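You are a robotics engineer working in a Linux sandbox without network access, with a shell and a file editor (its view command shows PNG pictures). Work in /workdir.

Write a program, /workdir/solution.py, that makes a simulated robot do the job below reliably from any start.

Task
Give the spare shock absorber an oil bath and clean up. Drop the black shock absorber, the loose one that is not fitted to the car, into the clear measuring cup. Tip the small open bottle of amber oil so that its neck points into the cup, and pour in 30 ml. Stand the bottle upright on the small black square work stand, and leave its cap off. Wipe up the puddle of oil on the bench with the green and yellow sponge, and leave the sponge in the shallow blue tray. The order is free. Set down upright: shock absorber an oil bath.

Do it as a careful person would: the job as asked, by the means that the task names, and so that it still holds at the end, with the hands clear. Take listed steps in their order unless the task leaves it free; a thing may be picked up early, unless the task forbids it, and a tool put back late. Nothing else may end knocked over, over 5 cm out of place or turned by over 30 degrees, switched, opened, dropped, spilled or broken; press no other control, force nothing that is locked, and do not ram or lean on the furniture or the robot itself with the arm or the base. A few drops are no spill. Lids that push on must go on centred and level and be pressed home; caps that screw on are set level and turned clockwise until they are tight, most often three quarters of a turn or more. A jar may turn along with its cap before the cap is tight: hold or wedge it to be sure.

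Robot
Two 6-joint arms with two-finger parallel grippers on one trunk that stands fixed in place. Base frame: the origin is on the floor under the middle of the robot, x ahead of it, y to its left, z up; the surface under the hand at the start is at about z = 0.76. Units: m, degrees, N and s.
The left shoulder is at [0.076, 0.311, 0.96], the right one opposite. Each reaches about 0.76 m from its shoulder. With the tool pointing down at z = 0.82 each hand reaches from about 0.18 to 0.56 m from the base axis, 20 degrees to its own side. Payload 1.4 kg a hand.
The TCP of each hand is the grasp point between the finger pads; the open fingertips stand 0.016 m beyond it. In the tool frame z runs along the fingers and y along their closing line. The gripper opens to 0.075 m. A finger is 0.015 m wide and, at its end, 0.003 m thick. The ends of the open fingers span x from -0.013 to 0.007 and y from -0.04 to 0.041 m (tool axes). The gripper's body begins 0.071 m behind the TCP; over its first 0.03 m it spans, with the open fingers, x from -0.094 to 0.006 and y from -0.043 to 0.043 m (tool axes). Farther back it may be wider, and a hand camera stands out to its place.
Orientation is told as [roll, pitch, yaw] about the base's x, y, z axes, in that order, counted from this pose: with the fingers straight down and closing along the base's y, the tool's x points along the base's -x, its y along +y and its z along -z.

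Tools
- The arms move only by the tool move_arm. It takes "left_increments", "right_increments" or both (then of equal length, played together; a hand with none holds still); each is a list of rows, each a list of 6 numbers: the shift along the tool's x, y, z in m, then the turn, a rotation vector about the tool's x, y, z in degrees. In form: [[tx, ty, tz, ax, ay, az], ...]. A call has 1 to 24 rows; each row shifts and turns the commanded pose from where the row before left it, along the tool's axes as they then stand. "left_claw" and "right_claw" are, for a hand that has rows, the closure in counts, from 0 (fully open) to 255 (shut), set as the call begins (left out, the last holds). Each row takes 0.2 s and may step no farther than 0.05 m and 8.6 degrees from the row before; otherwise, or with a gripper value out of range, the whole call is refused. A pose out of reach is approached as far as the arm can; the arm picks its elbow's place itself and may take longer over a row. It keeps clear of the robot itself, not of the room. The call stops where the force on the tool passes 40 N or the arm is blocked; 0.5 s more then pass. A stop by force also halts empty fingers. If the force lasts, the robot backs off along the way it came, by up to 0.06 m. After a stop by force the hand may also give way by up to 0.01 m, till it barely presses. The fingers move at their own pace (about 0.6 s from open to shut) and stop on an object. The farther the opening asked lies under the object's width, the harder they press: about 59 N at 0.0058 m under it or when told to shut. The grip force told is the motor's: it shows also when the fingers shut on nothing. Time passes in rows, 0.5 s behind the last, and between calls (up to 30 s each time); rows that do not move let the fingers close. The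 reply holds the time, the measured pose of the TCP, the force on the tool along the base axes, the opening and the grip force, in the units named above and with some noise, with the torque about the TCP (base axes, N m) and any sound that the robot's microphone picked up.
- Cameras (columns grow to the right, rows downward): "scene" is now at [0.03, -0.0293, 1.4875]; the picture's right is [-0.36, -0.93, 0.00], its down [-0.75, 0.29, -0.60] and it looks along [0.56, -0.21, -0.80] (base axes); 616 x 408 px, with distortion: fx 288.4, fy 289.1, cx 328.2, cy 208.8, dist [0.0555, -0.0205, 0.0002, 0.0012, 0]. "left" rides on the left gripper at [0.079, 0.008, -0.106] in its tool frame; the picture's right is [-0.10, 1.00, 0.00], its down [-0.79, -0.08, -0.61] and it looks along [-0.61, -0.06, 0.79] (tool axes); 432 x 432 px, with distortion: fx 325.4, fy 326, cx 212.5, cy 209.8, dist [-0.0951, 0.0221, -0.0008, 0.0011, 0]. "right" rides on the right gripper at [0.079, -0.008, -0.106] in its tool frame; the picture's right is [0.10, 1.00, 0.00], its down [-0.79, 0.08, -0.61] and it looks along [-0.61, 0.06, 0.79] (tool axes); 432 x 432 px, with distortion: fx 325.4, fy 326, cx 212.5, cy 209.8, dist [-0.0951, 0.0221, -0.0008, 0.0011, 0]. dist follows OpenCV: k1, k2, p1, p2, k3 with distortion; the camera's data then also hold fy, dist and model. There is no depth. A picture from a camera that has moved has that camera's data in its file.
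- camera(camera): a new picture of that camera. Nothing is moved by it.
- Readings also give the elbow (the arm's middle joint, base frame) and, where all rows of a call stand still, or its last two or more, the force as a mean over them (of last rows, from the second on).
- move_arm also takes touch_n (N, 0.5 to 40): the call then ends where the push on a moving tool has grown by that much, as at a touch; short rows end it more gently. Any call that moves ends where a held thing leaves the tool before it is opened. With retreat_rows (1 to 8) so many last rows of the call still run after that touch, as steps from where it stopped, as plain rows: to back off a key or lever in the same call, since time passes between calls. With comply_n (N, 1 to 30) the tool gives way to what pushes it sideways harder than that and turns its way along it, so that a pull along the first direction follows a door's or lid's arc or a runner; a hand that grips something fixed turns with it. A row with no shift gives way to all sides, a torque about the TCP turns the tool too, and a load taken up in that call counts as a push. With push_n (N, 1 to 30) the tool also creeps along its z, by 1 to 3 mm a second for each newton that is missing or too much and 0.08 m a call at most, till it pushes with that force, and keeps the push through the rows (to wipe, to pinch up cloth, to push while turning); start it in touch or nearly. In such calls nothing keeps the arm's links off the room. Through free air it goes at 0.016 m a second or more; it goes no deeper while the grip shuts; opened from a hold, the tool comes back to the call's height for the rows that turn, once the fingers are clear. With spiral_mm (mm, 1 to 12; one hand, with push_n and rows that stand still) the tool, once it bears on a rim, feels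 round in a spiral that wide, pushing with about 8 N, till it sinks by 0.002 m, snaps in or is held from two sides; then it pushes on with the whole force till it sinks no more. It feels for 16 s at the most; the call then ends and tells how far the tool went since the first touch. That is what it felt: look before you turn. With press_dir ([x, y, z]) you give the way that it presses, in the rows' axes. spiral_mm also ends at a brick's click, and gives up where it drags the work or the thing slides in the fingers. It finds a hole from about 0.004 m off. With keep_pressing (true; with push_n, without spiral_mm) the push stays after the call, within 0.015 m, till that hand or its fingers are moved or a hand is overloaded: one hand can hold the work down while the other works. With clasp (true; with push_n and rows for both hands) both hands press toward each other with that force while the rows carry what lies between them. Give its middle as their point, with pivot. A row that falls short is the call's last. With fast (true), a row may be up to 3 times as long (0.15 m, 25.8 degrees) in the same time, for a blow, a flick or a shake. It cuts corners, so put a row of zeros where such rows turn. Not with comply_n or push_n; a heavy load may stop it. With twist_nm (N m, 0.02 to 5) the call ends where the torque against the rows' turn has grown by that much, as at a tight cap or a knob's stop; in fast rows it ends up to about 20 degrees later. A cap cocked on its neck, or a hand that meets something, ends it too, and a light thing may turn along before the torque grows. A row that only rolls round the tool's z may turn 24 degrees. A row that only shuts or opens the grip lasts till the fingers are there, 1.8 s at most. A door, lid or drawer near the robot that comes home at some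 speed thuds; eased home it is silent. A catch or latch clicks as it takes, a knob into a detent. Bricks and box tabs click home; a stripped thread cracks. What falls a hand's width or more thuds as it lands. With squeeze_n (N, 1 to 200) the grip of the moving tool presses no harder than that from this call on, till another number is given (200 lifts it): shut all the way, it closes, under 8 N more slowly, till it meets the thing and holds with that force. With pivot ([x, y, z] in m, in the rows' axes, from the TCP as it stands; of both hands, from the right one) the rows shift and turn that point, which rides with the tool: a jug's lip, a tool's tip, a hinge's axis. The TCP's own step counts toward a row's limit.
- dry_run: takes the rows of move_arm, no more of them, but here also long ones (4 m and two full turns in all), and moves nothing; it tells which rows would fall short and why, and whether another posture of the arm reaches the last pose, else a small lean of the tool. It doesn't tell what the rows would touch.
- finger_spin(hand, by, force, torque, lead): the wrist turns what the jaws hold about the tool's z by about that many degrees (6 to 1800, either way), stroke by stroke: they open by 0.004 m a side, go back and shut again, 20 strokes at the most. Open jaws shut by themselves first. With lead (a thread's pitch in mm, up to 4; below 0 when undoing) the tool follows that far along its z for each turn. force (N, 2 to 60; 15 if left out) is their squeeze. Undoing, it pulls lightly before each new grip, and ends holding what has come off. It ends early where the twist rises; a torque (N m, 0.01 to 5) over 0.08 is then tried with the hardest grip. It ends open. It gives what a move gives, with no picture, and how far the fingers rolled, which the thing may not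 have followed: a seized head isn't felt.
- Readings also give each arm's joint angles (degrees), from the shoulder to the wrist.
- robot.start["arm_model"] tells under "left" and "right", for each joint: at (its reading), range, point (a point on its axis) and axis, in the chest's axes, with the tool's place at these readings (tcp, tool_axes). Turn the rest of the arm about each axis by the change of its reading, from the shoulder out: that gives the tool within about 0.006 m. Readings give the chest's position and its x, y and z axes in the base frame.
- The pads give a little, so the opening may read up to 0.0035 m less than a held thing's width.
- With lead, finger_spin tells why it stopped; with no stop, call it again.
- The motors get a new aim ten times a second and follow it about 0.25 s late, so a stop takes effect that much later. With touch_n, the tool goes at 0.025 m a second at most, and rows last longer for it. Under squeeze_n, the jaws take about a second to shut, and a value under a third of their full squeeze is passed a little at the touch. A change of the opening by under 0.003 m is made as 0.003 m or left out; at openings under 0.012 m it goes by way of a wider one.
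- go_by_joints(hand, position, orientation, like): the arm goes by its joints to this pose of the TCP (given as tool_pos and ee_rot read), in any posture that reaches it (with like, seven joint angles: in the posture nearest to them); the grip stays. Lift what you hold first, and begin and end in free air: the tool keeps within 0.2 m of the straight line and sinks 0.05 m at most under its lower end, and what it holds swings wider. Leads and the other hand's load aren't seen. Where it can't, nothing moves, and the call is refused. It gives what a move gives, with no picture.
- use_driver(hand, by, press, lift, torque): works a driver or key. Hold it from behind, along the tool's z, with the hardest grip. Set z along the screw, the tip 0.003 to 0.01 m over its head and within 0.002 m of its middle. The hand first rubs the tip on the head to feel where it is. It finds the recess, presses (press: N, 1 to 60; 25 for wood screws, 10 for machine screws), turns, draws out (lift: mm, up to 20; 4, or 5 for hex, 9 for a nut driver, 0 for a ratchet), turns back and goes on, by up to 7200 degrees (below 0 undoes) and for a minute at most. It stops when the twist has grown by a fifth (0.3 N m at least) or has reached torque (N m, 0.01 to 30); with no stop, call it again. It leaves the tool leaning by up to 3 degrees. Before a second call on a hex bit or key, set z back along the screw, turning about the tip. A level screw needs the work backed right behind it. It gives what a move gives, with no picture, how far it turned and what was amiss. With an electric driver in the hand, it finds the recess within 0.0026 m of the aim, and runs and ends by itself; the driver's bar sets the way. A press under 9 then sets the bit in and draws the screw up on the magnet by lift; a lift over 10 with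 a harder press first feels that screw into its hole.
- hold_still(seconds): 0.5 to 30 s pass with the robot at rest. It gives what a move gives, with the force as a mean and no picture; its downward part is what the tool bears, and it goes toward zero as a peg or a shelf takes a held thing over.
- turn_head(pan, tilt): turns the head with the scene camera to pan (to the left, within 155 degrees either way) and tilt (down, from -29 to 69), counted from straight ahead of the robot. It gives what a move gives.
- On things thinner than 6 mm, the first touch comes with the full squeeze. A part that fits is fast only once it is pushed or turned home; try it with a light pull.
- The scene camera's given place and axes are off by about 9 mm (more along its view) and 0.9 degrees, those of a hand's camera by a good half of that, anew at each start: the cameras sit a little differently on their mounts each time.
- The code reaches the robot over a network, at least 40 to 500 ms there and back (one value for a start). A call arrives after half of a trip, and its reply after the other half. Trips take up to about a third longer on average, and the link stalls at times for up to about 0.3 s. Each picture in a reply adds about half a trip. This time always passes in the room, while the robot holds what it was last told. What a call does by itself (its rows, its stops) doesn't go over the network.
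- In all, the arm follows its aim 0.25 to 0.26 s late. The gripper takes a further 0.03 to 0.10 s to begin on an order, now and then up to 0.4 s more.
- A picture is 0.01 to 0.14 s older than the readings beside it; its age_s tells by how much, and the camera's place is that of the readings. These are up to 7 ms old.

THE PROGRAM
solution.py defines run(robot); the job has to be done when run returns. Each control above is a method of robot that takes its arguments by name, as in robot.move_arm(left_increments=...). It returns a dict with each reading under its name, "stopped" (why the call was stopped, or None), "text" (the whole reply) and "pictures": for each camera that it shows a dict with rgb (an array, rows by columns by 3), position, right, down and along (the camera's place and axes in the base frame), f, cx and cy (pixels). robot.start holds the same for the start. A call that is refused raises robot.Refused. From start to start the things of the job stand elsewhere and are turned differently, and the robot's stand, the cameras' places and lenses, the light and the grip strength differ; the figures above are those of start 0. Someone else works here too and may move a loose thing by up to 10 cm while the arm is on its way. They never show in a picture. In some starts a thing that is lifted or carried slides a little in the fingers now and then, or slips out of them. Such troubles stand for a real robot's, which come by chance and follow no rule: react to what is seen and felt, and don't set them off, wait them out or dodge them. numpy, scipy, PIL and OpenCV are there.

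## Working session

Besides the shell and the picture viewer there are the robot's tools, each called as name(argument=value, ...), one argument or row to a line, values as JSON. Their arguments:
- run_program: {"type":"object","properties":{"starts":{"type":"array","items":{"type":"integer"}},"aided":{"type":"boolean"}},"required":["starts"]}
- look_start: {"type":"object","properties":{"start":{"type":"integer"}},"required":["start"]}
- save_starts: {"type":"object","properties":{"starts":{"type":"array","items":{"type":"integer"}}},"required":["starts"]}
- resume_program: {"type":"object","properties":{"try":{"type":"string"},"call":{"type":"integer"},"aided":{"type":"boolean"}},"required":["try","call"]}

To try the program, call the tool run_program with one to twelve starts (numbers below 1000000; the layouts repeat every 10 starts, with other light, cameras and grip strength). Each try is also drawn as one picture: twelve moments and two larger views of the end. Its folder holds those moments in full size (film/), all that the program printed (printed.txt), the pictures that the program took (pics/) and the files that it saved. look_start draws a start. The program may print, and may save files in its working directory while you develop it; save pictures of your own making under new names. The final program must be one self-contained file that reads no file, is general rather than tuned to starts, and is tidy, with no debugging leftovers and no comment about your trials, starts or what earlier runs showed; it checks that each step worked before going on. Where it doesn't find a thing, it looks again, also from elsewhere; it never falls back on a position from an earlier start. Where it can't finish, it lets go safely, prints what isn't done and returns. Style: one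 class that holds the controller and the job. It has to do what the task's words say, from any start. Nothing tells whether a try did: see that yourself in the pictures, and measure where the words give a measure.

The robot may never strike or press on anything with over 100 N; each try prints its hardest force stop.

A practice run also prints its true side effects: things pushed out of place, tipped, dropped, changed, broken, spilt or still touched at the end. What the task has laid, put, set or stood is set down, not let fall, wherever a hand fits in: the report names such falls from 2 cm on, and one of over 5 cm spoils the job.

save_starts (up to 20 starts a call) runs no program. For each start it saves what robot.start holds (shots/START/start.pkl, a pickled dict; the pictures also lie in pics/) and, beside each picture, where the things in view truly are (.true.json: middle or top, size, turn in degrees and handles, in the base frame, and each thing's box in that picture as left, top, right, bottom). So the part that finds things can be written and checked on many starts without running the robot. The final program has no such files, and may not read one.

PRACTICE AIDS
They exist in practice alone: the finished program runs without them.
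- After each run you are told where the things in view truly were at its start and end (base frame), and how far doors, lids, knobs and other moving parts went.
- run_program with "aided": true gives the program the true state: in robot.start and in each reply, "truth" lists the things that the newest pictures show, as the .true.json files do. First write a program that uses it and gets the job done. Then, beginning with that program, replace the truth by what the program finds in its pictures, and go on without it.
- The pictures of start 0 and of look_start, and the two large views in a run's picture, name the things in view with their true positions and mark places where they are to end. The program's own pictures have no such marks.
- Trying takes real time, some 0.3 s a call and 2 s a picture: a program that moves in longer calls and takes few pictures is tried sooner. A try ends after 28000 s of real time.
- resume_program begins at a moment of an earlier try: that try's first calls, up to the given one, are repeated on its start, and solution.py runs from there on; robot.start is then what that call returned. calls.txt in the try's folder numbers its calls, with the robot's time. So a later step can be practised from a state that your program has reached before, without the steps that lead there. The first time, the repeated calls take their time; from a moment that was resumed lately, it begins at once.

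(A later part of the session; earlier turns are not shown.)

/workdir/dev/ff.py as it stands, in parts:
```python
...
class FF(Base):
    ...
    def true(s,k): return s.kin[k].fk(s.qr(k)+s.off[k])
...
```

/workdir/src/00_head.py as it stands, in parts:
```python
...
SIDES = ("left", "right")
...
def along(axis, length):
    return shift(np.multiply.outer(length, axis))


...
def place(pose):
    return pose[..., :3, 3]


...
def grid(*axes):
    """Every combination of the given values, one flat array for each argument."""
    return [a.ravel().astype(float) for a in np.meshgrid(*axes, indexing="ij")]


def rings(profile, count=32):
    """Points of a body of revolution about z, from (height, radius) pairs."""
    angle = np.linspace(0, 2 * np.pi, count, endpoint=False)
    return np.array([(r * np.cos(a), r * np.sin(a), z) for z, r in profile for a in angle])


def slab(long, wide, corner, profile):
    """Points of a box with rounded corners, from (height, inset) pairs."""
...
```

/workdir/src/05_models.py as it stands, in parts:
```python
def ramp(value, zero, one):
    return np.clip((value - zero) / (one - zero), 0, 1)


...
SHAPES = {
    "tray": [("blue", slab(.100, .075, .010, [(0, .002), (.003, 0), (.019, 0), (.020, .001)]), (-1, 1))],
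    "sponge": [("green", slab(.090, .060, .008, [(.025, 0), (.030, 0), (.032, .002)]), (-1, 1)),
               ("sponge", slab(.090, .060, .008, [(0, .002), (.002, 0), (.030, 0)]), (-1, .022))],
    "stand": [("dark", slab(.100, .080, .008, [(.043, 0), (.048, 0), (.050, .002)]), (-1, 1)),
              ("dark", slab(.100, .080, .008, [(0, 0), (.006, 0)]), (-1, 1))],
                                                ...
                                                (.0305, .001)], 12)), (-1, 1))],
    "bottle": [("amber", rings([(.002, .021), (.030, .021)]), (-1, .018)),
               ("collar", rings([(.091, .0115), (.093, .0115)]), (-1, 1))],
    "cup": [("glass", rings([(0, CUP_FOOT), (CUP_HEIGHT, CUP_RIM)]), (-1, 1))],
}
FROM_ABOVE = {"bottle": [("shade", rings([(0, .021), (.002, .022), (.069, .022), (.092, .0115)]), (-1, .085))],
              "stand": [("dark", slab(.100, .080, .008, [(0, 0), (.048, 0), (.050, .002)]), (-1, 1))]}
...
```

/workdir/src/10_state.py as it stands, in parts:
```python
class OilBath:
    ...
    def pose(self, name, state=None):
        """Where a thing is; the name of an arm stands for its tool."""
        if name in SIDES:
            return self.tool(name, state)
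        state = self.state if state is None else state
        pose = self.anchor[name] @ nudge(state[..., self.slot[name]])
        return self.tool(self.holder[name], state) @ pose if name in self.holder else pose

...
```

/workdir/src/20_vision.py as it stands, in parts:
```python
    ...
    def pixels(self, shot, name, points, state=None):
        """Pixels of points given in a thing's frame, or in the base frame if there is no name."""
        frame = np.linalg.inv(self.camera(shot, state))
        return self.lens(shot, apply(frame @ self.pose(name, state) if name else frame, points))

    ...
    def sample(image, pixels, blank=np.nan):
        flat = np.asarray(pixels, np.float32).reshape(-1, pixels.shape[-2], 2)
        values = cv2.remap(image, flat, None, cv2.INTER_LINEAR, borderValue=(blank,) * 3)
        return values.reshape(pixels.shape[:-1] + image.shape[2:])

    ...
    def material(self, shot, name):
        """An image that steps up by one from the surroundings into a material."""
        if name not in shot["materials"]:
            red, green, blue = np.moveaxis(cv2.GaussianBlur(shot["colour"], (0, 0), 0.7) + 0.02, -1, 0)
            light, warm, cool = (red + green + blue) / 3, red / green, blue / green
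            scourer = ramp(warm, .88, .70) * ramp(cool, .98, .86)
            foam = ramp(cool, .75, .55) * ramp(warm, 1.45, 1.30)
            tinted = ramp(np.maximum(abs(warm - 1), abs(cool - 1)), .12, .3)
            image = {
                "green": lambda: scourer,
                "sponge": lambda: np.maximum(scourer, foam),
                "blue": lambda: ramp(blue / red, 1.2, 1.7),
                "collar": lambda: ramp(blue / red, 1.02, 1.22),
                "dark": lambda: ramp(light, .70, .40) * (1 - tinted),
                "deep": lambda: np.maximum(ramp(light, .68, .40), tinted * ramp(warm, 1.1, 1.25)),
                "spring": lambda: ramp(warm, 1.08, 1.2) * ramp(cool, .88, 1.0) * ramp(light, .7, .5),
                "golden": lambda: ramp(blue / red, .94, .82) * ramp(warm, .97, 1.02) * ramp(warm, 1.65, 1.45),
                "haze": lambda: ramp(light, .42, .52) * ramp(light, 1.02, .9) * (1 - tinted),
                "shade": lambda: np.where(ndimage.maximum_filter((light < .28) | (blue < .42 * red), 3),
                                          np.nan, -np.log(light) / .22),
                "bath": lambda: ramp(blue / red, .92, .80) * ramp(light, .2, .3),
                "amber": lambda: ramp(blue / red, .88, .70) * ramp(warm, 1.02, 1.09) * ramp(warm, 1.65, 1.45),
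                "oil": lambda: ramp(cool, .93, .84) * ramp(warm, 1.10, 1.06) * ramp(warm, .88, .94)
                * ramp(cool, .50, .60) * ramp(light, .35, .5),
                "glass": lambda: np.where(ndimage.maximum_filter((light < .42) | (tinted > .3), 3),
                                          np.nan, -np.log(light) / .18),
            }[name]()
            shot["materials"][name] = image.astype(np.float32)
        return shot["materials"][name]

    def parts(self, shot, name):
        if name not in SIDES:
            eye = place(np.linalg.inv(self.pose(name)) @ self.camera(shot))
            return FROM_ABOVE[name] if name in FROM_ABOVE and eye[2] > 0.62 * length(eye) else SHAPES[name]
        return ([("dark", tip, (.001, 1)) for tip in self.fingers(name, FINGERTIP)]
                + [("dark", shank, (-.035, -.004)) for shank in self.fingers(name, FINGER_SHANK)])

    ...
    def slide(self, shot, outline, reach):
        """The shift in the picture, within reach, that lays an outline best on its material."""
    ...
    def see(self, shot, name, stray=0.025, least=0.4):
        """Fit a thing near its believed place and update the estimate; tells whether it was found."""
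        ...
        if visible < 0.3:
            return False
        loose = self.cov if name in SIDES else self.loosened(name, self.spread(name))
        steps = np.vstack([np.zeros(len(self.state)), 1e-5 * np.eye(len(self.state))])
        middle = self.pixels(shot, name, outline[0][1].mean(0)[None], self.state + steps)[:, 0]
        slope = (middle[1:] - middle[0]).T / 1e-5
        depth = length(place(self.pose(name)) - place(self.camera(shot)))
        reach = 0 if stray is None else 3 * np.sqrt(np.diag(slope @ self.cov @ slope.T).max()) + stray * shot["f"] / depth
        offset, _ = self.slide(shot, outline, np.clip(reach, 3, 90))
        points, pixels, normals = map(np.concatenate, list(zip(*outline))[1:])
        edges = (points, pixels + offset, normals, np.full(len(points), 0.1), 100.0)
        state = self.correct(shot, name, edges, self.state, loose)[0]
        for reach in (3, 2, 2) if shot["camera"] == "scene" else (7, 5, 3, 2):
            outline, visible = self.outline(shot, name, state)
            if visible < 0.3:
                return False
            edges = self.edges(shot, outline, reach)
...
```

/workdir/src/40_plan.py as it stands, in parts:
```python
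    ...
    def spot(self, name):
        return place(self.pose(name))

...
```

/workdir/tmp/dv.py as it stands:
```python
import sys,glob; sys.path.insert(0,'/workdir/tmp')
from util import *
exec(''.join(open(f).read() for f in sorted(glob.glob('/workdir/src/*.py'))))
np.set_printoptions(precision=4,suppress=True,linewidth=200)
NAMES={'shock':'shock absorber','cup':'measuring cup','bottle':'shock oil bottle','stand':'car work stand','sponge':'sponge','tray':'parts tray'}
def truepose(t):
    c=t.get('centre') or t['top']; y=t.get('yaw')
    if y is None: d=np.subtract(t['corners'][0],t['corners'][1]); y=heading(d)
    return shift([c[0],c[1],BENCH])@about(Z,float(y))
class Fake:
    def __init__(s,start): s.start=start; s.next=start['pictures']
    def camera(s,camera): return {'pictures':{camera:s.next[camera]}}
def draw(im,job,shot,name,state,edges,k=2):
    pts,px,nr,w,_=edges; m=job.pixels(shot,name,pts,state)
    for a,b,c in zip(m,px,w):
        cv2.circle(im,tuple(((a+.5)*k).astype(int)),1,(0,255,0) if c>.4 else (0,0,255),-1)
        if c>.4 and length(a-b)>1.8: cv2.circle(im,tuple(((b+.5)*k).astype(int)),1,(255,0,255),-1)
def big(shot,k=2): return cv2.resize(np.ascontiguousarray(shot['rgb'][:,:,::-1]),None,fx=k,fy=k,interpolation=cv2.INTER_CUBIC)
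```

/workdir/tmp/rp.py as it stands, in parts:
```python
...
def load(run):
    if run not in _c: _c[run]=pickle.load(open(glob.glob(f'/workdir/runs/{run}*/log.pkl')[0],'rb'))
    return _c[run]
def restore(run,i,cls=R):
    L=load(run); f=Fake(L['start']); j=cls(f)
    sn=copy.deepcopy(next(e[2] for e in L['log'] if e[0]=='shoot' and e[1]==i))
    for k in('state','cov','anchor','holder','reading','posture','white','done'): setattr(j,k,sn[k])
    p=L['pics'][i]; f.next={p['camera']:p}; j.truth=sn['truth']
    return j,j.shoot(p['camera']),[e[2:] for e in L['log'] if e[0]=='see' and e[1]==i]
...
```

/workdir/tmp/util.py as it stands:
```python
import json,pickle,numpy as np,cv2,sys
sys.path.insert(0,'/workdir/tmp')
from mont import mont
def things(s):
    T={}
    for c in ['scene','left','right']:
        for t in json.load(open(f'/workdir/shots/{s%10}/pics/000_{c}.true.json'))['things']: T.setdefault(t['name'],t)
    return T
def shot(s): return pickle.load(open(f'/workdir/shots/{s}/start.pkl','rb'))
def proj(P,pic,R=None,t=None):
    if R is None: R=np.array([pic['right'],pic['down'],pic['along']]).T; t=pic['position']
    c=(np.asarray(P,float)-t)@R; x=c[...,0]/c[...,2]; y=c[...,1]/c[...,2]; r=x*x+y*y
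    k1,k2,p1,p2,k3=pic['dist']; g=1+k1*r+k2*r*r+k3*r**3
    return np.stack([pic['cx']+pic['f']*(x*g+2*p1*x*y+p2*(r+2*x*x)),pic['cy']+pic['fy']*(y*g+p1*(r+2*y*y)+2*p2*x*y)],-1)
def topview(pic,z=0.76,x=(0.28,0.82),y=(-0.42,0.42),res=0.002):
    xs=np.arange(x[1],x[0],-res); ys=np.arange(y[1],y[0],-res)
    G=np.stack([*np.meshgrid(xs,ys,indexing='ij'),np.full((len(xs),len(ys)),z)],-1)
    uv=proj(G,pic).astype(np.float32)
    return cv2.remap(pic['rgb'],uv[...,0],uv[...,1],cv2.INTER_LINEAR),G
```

View /workdir/tmp/a.png

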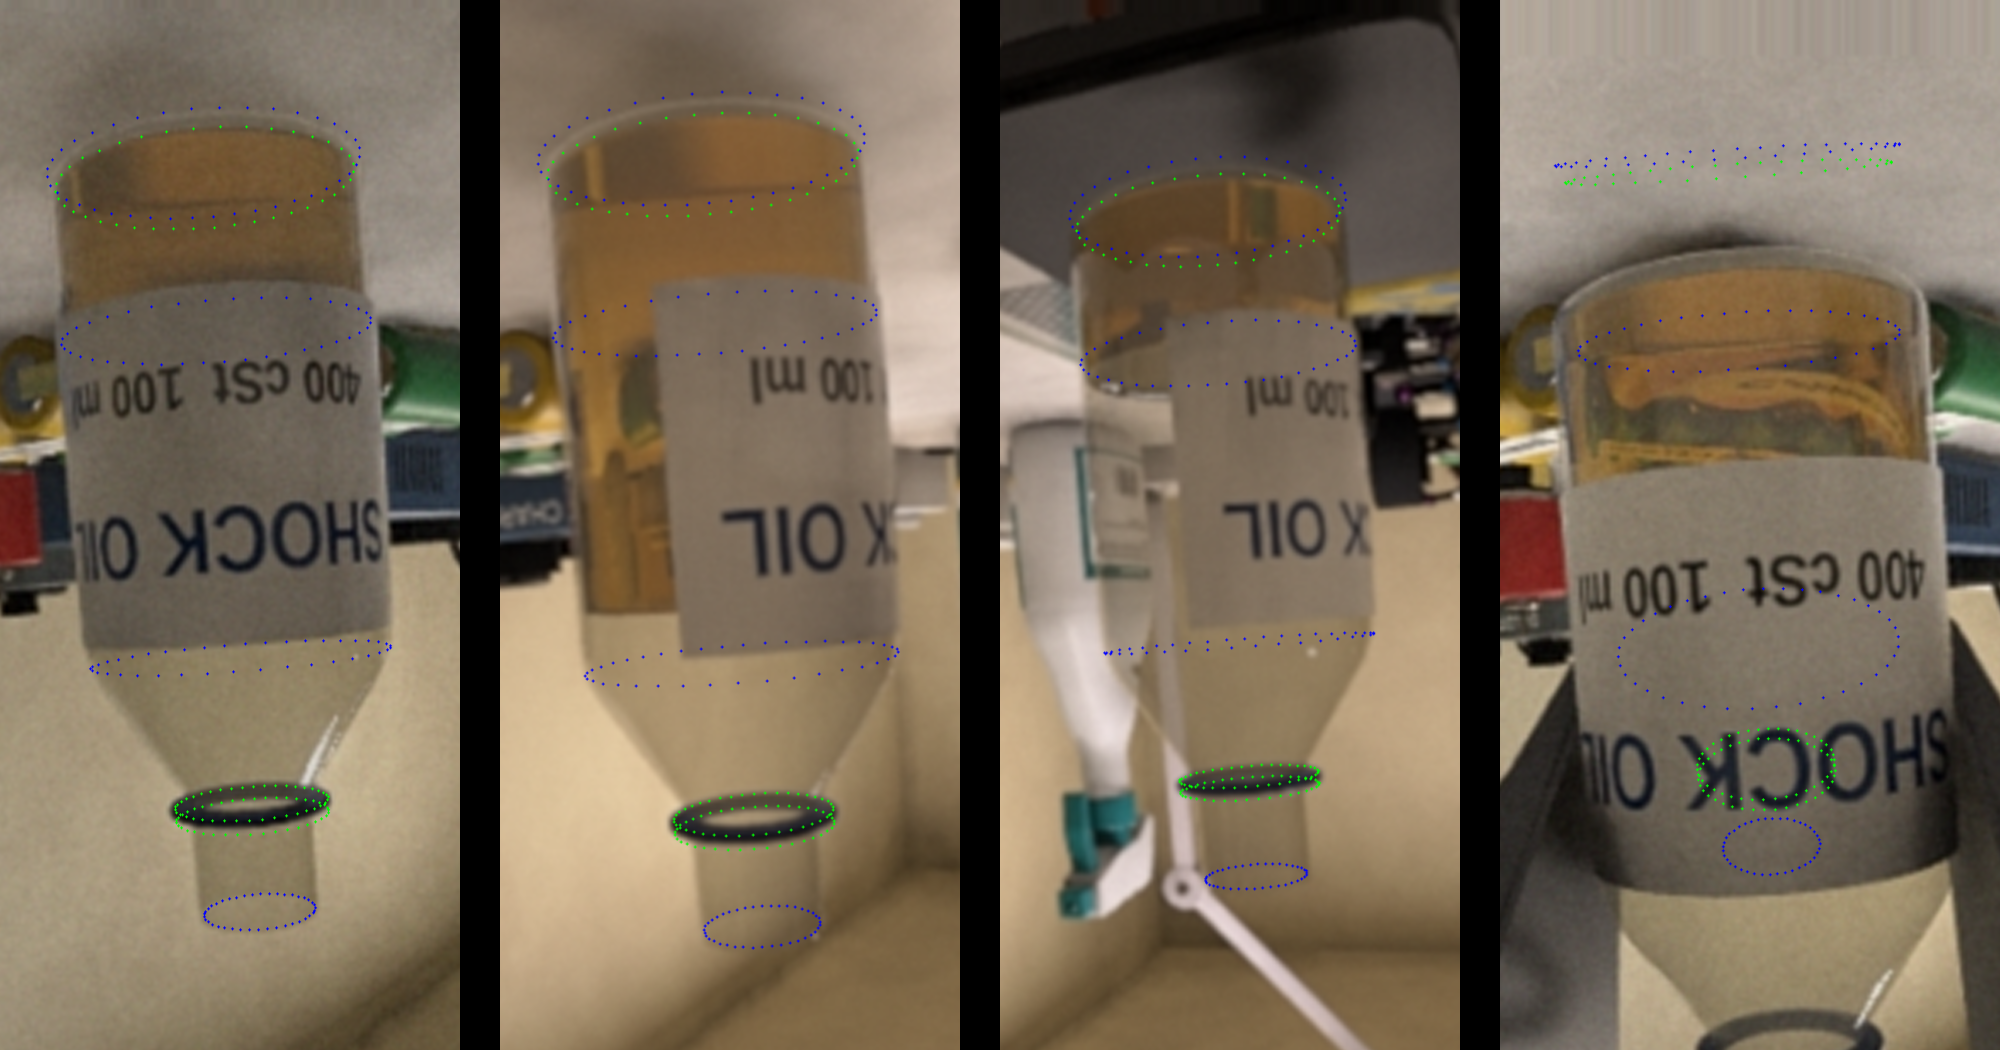

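```bash
cd /workdir && python - <<'EOF'
import re
def sub(f,a,b,n=1):
    s=open(f).read(); assert s.count(a)>=1,(f,a); open(f,'w').write(s.replace(a,b,n))
sub('src/05_models.py','''    "bottle": [("amber", rings([(.002, .021), (.030, .021)]), (-1, .018)),
               ("collar", rings([(.091, .0115), (.093, .0115)]), (-1, 1))],''','''    "bottle": [("amber", rings([(.0013, .0203), (.004, .0209), (.030, .0209)]), (-1, .014)),
               ("collar", rings([(.0893, .0112), (.0903, .0121), (.0913, .0112)]), (-1, 1))],''')
sub('src/20_vision.py','''"collar": lambda: ramp(blue / red, 1.02, 1.22),''','''"collar": lambda: ramp(light / ndimage.grey_closing(light, 13), .85, .6) * ramp(blue / red, .72, .9),''')
sub('src/20_vision.py','''scourer = ramp(warm, .88, .70) * ramp(cool, .98, .86)''','''scourer = ramp(warm, .95, .83) * ramp(cool, 1.0, .92)''')
sub('src/20_vision.py','''        offset, _ = self.slide(shot, outline, np.clip(reach, 3, 90))''','''        offset, _ = self.slide(shot, outline, np.clip(reach, 3, 30 if name in self.holder else 90))''')
sub('src/05_models.py','''FROM_ABOVE = {''','''SQUEEZED = [(material, points * (1.0, 1.0, 1.0) + 0.003 * np.sign(points) * X * (1 - (points[:, 1:2] / .03) ** 2), span)
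            for material, points, span in SHAPES["sponge"]]
FROM_ABOVE = {''')
sub('src/20_vision.py','''        if name not in SIDES:
            eye =''','''        if name == "sponge" and name in self.holder:
            return SQUEEZED
        if name not in SIDES:
            eye =''')
EOF
cd tmp && cat > s1.py <<'EOF'
import dv
from rp import *
def model(b,w,wy,L):
    def part(W,prof):
        y=np.r_[-1,-.97,-.88,np.linspace(-.72,.72,7),.88,.97,1]; cut=np.r_[.008,.004,.0012,np.zeros(7),.0012,.004,.008]
        return np.array([(s*(L/2-c-i+b*(1-v*v)),v*(W/2-i),z) for z,i in prof for s in(-1,1) for v,c in zip(y,cut)])
    return [("green",part(w,[(.025,0),(.030,0),(.032,.002)]),(-1,1)),("sponge",part(wy,[(0,.002),(.002,0),(.030,0)]),(-1,.022))]
P=[('015_start0',53),('015_start0',54),('015_start0',58),('015_start1',27),('015_start1',29),('015_start1',34)]
if __name__=='__main__':
  for prm in [(0,.06,.06,.09),(.003,.06,.06,.09),(.003,.06,.062,.09),(.003,.06,.064,.09),(.005,.06,.062,.09),(.005,.06,.064,.09),(.004,.059,.062,.09),(.004,.059,.062,.086),(.006,.059,.062,.086)]:
    dv.SQUEEZED[:]=model(*prm); o=[]
    for run,i in P:
        j,sh,sees=restore(run,i); j.see(sh,'sponge',.025,.1); T=j.pose('sponge',j.last[2]); t=j.truth['sponge']['centre']; tr=j.truth['parts tray']['centre']
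        e=np.linalg.inv(T[:3,:3])@((place(T@along(Z,.016))-t)-(j.spot('tray')+.01*Z-tr))*1000
        o.append('%.2f(%.0f %.0f %.0f p%.0f)'%(j.last[4],*e,np.degrees(T[2,0])))
    print(prm,*o)
EOF
python s1.py; python rp.py 015_start0:8,9,31,33,35,37+015_start1:8,9,14 bottle 1.4
```

```text
(0, 0.06, 0.06, 0.09) 0.71(1 2 -3 p1) 0.68(-1 2 0 p1) 0.73(-1 -2 -3 p0) 0.54(-2 -3 -1 p-0) 0.50(-3 1 3 p1) 0.40(-1 1 1 p0)
(0.003, 0.06, 0.06, 0.09) 0.74(4 2 -5 p-0) 0.71(1 2 -1 p0) 0.75(1 -1 -3 p-1) 0.59(-2 -3 -1 p-1) 0.54(-3 1 3 p0) 0.47(-0 0 1 p0)
(0.003, 0.06, 0.062, 0.09) 0.82(3 2 -4 p-0) 0.79(1 2 -0 p-0) 0.81(1 -1 -4 p-1) 0.66(-1 -2 -1 p-0) 0.62(-2 1 2 p0) 0.50(0 1 1 p0)
(0.003, 0.06, 0.064, 0.09) 0.88(3 2 -4 p-0) 0.87(1 2 -0 p-0) 0.87(1 -2 -4 p-1) 0.68(1 -2 -2 p0) 0.61(1 2 1 p1) 0.51(1 0 0 p0)
(0.005, 0.06, 0.062, 0.09) 0.60(7 2 -7 p0) 0.61(4 2 -3 p0) 0.61(4 -2 -5 p-1) 0.67(0 -2 -1 p-0) 0.65(-1 1 2 p0) 0.54(1 1 0 p0)
(0.005, 0.06, 0.064, 0.09) 0.67(7 1 -7 p0) 0.65(-0 2 6 p3) 0.79(4 -2 -4 p-1) 0.73(1 -2 -2 p-0) 0.68(0 1 1 p1) 0.59(3 1 0 p1)
(0.004, 0.059, 0.062, 0.09) 0.67(5 2 -6 p0) 0.66(3 2 -2 p0) 0.69(3 -2 -5 p-1) 0.68(-0 -2 -1 p-0) 0.65(-2 1 2 p0) 0.56(0 0 1 p0)
(0.004, 0.059, 0.062, 0.086) 0.70(2 1 -4 p1) 0.75(-0 2 0 p1) 0.77(-1 -2 -2 p-0) 0.68(-2 -2 -1 p0) 0.63(-3 1 2 p1) 0.56(-1 1 1 p1)
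(0.006, 0.059, 0.062, 0.086) 0.59(5 1 -6 p1) 0.61(3 2 -2 p1) 0.55(3 -2 -5 p-0) 0.66(-1 -2 -1 p0) 0.61(-2 2 2 p1) 0.54(-1 1 1 p0)
015_start0 8 bottle True [0.9  0.06]
015_start0 9 bottle True [0.78 0.03]
015_start0 31 bottle True [0.64 0.39]
015_start0 33 bottle True [0.58 0.12]
015_start0 35 bottle True [0.62 0.32]
015_start0 37 bottle True [0.67 0.29]
015_start1 8 bottle True [0.8  0.03]
015_start1 9 bottle True [0.8  0.09]
015_start1 14 bottle True [0.78 0.21]
```

View /workdir/tmp/a.png

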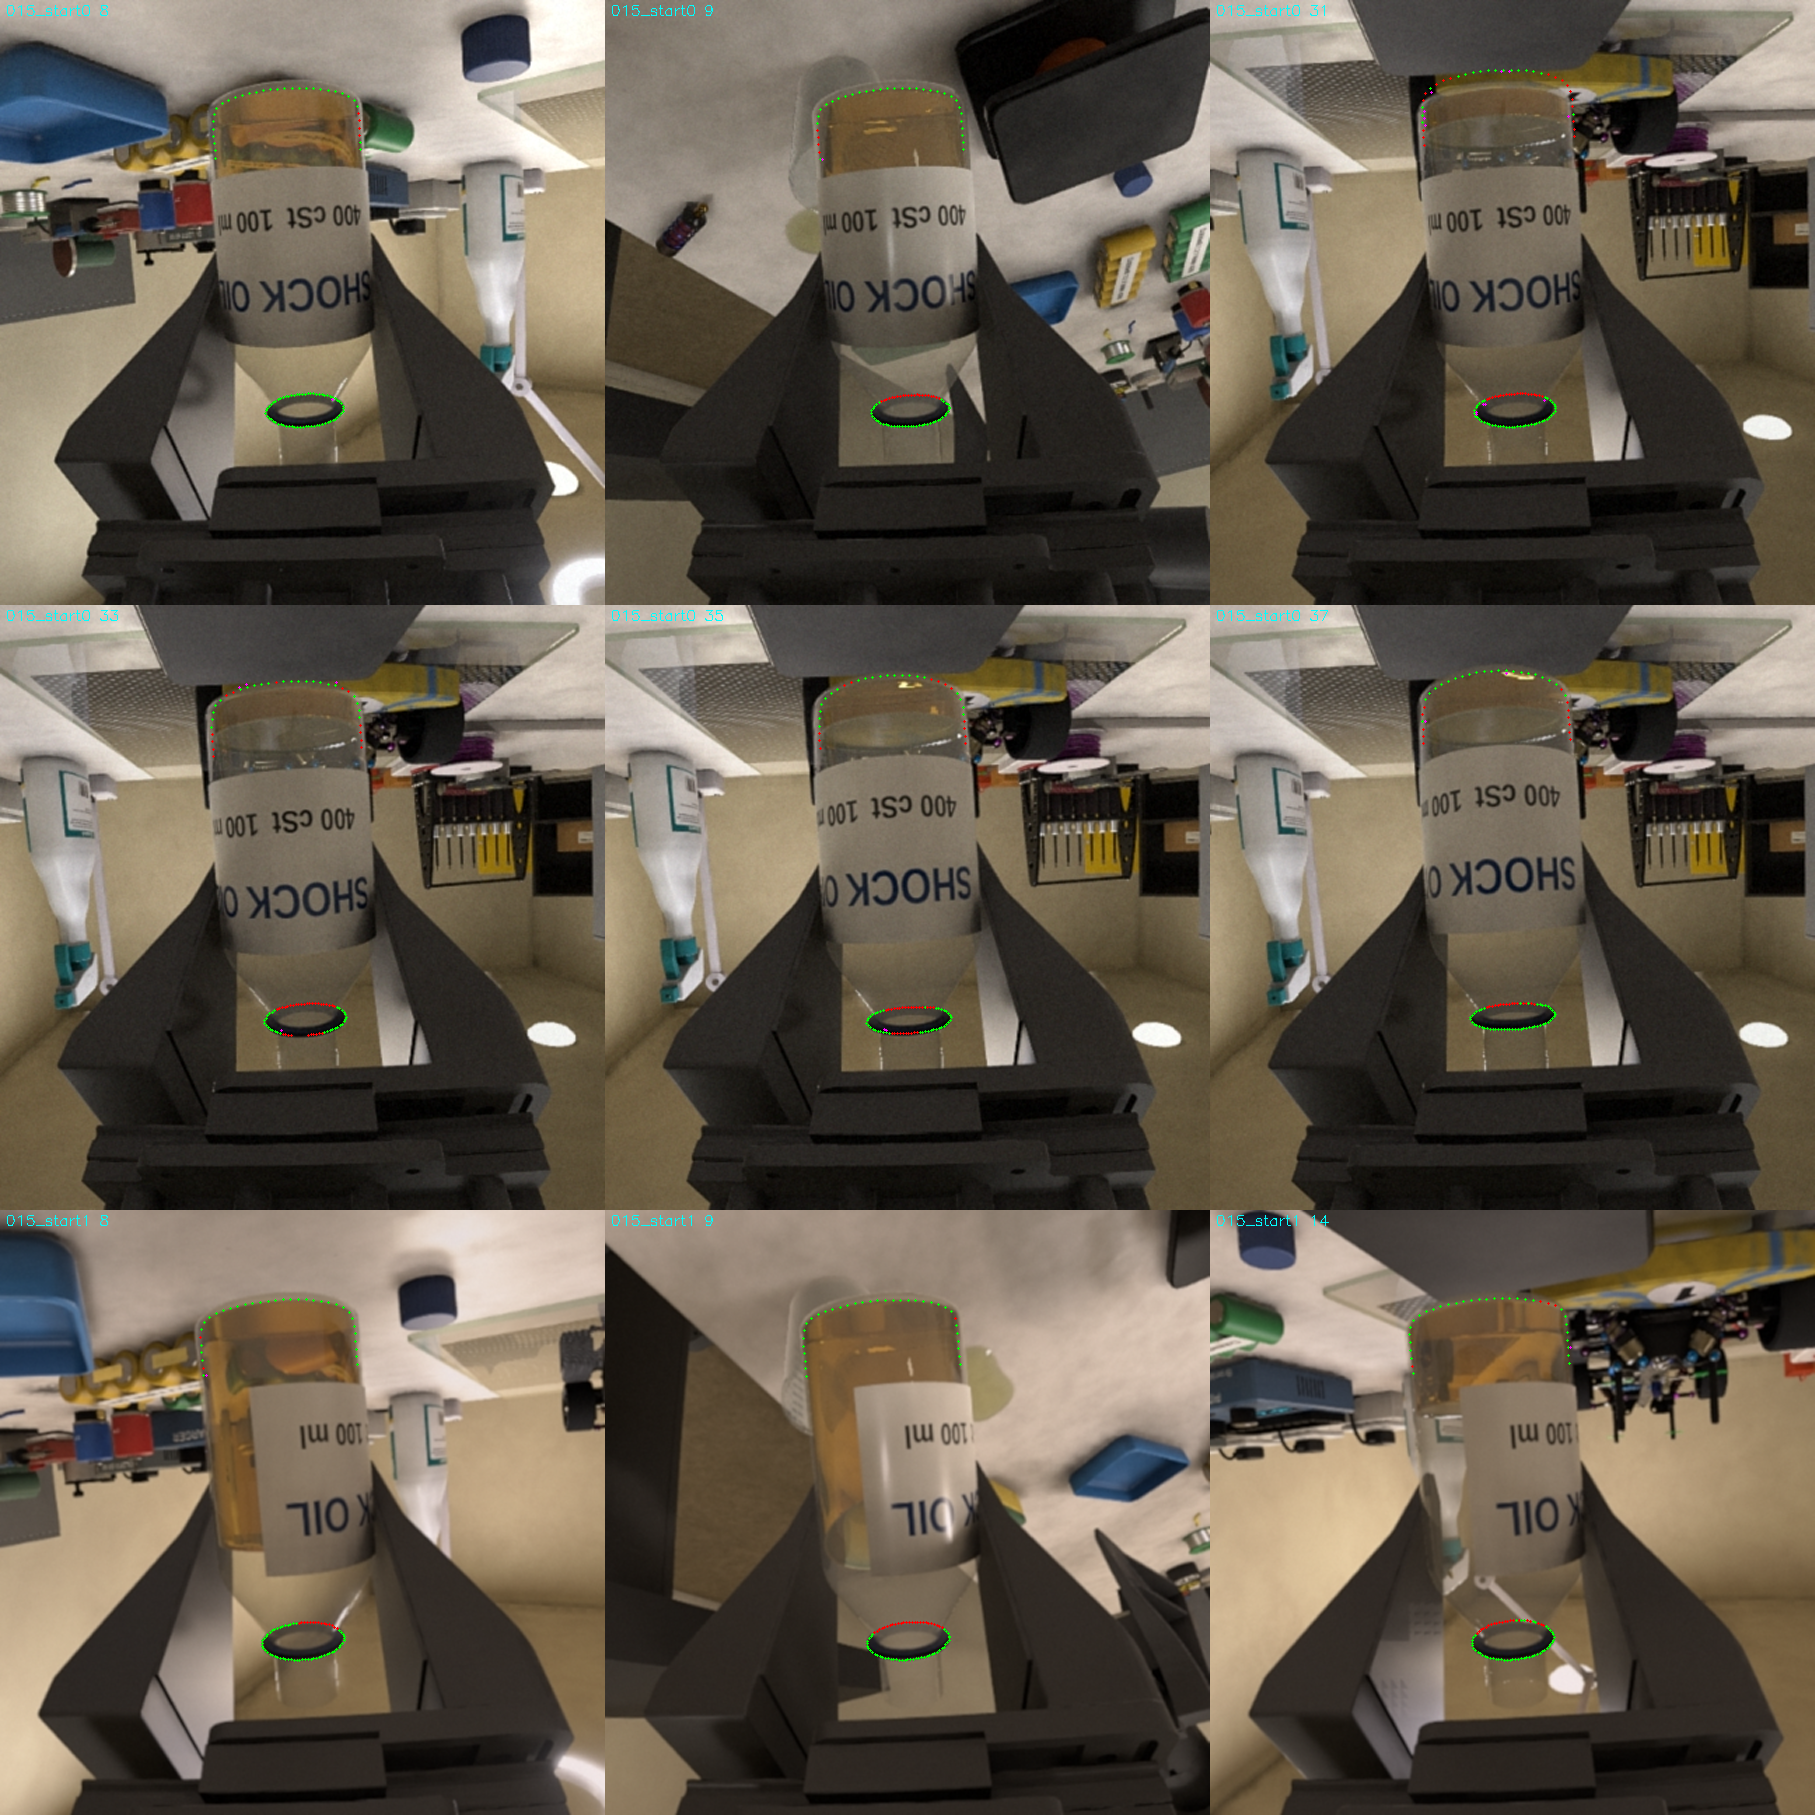

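```bash
cd /workdir/tmp && python - <<'EOF'
from rp import *
def hue(sh,px):
    c=OilBath.sample(cv2.GaussianBlur(sh['colour'],(0,0),1)+.02,px); r,g,b=c.T
    return np.round(np.percentile(np.c_[(r-g)/(g-b+1e-3),r/g,b/r],[10,50,90],axis=0).T,2).tolist()
for run,i in (('015_start0',1),('015_start0',6),('015_start0',8),('015_start0',9),('015_start0',33),('015_start1',7),('015_start1',9),('015_start1',14),('015_start1',15)):
    j,sh,sees=restore(run,i)
    for name,stray,least,ok in sees: j.see(sh,name,stray,least)
    print(run,i,hue(sh,j.pixels(sh,'bottle',rings([(.003,.018),(.006,.018)]))))
j,sh,_=restore('015_start0',31); print('car',hue(sh,np.stack(grid(np.arange(290,325),np.arange(50,66)),-1)), 'wall',hue(sh,np.stack(grid(np.arange(330,380),np.arange(220,260)),-1)))
j,sh,_=restore('015_start1',14); print('car',hue(sh,np.stack(grid(np.arange(290,325),np.arange(50,62)),-1)), 'wall',hue(sh,np.stack(grid(np.arange(330,380),np.arange(220,260)),-1)))
EOF
python rp.py 015_start1:5,16,17,18,19,20,23,24+015_start0:5 - 1.4 | grep -E "cup|shock"
```

```text
015_start0 1 [[-0.14, 0.66, 0.89], [0.99, 1.07, 1.15], [0.65, 0.85, 1.0]]
015_start0 6 [[0.58, 0.65, 0.74], [1.16, 1.21, 1.25], [0.53, 0.56, 0.65]]
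015_start0 8 [[0.58, 0.7, 0.8], [1.15, 1.25, 1.29], [0.46, 0.52, 0.68]]
015_start0 9 [[0.54, 0.61, 0.67], [1.13, 1.18, 1.21], [0.54, 0.6, 0.68]]
015_start0 33 [[0.31, 0.59, 0.76], [1.04, 1.14, 1.19], [0.63, 0.69, 0.83]]
015_start1 7 [[0.6, 0.65, 0.72], [1.15, 1.21, 1.25], [0.52, 0.55, 0.67]]
015_start1 9 [[0.53, 0.6, 0.65], [1.11, 1.17, 1.21], [0.52, 0.63, 0.74]]
015_start1 14 [[0.54, 0.66, 0.72], [1.11, 1.19, 1.23], [0.5, 0.6, 0.75]]
015_start1 15 [[0.56, 0.64, 0.67], [1.13, 1.19, 1.23], [0.5, 0.59, 0.69]]
car [[-0.37, 0.23, 1.04], [0.87, 1.05, 1.15], [0.35, 0.62, 1.31]] wall [[0.4, 0.46, 0.54], [1.08, 1.1, 1.12], [0.65, 0.71, 0.74]]
car [[-0.05, 0.19, 0.88], [0.89, 1.03, 1.11], [0.4, 0.71, 1.21]] wall [[0.27, 0.29, 0.35], [1.05, 1.05, 1.08], [0.73, 0.77, 0.8]]
015_start1 5 shock True [0.86 0.03]
015_start1 5 cup True [0.66 0.07]
015_start1 16 shock True [0.66 0.01]
015_start1 16 cup False None
015_start1 17 shock True [0.61 0.01]
015_start1 17 cup False None
015_start1 18 shock True [0.72 0.09]
015_start1 18 cup False None
015_start1 19 shock True [0.49 0.05]
015_start1 19 cup False None
015_start1 20 shock True [0.57 0.01]
015_start1 23 shock True [0.58 0.01]
015_start1 23 cup False [0.45 0.19]
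015_start1 24 cup False [0.65 0.01]
015_start0 5 shock False None
015_start0 5 cup True [0.49 0.08]
```

View /workdir/tmp/a.png

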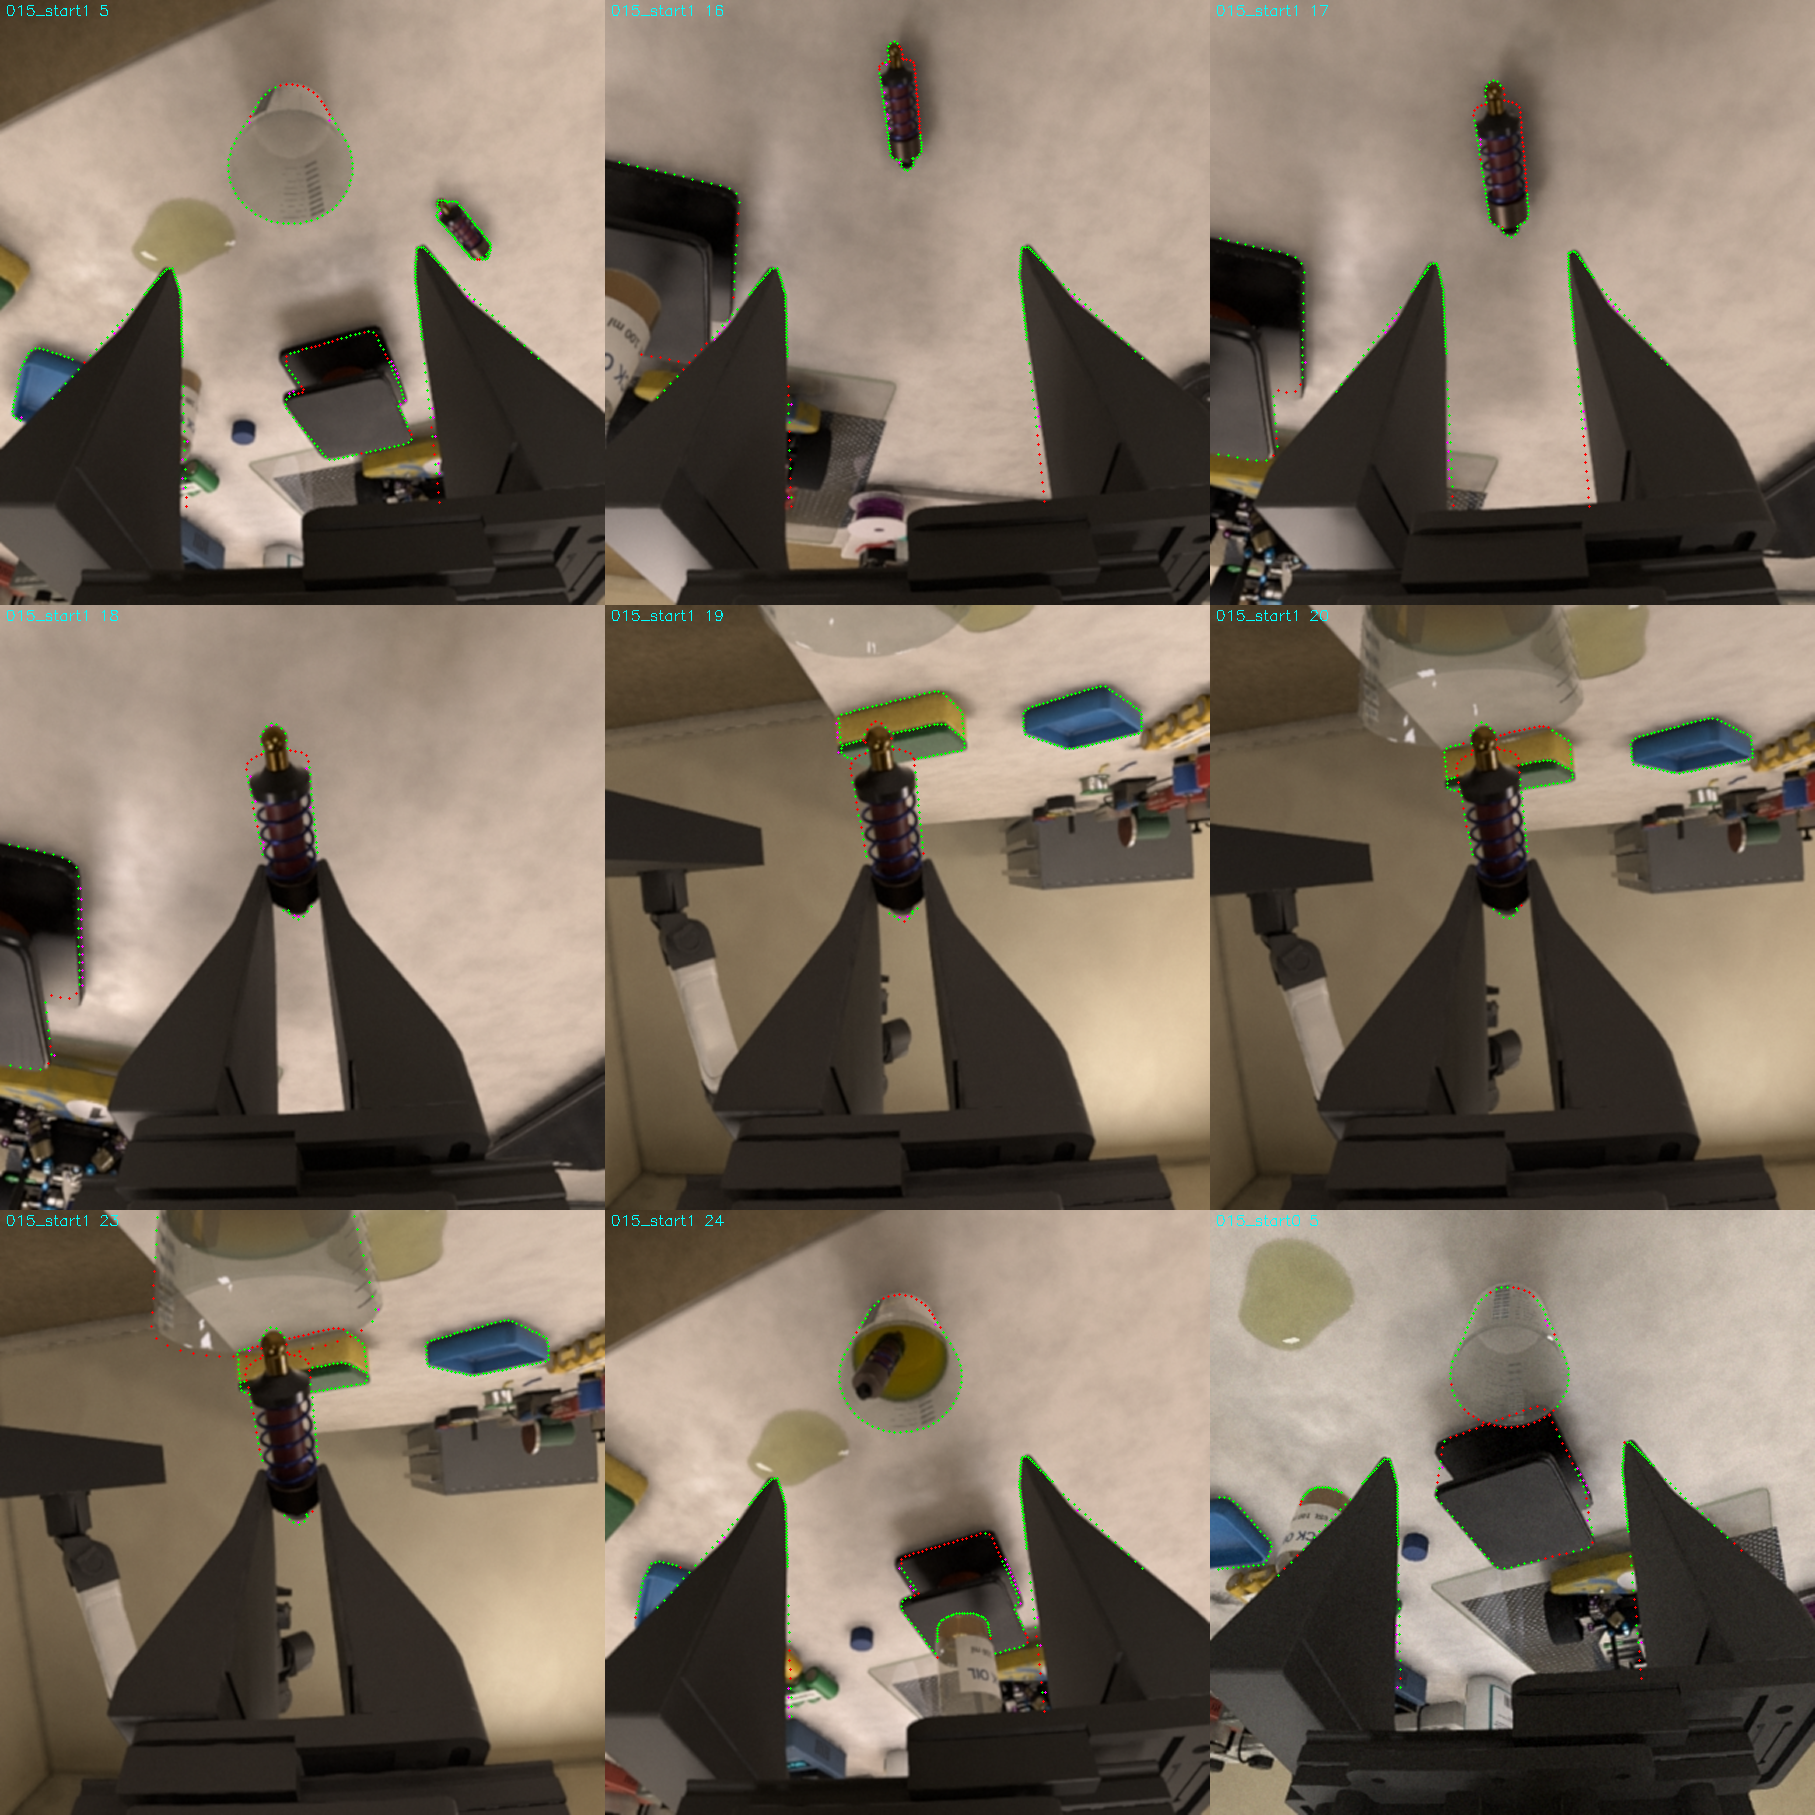

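```bash
cd /workdir/tmp && cat > s2.py <<'EOF'
import dv
from rp import *
P=[]
for run in('015_start0','015_start1'):
    L=load(run); P+=[(run,e[1]) for e in L['log'] if e[0]=='see' and e[2]=='stand' and L['pics'][e[1]]['camera']!='scene']
S=[]
for run,i in P:
    j,sh,sees=restore(run,i); j.last=None; keep=j.state.copy(),j.cov.copy(); j.see(sh,'stand',.005,2)
    if j.last is not None: S.append((j,sh))
print(len(S))
def q(p):
    a,b,c,d,t,h,r=p
    dv.SHAPES['stand'][:]=[("dark", slab(a,b,r,[(.05-t,0),(.049,0),(.050,.001)]),(-1,1)),("dark", slab(c,d,r,[(0,0),(h,0)]),(-1,1))]
    o=[]
    for j,sh in S:
        j.last=None; j.see(sh,'stand',.005,2); o.append(j.last[4] if j.last else 0)
    return np.mean(o)
p=np.array([.1,.08,.1,.08,.007,.006,.008]); best=q(p); print(best)
for it in range(3):
  for k in range(7):
    for sg in(1,-1):
        while True:
            n=p.copy(); n[k]+=sg*.002; v=q(n) if n[k]>.001 else 0
            if v>best+.002: p,best=n,v
            else: break
  print(p,best)
EOF
python s2.py; python -c "
import json,glob
for t in json.load(open(glob.glob('/workdir/shots/0/pics/*scene.true.json')[0])):
    print(t) if any(k in str(t) for k in ('stand','tray','shock abs')) else 0"
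```

```text
26
0.6283482749018703
[0.1   0.08  0.108 0.086 0.007 0.006 0.008] 0.7123939077817241
[0.1   0.08  0.108 0.086 0.007 0.006 0.008] 0.7123939077817241
[0.1   0.08  0.108 0.086 0.007 0.006 0.008] 0.7123939077817241
```

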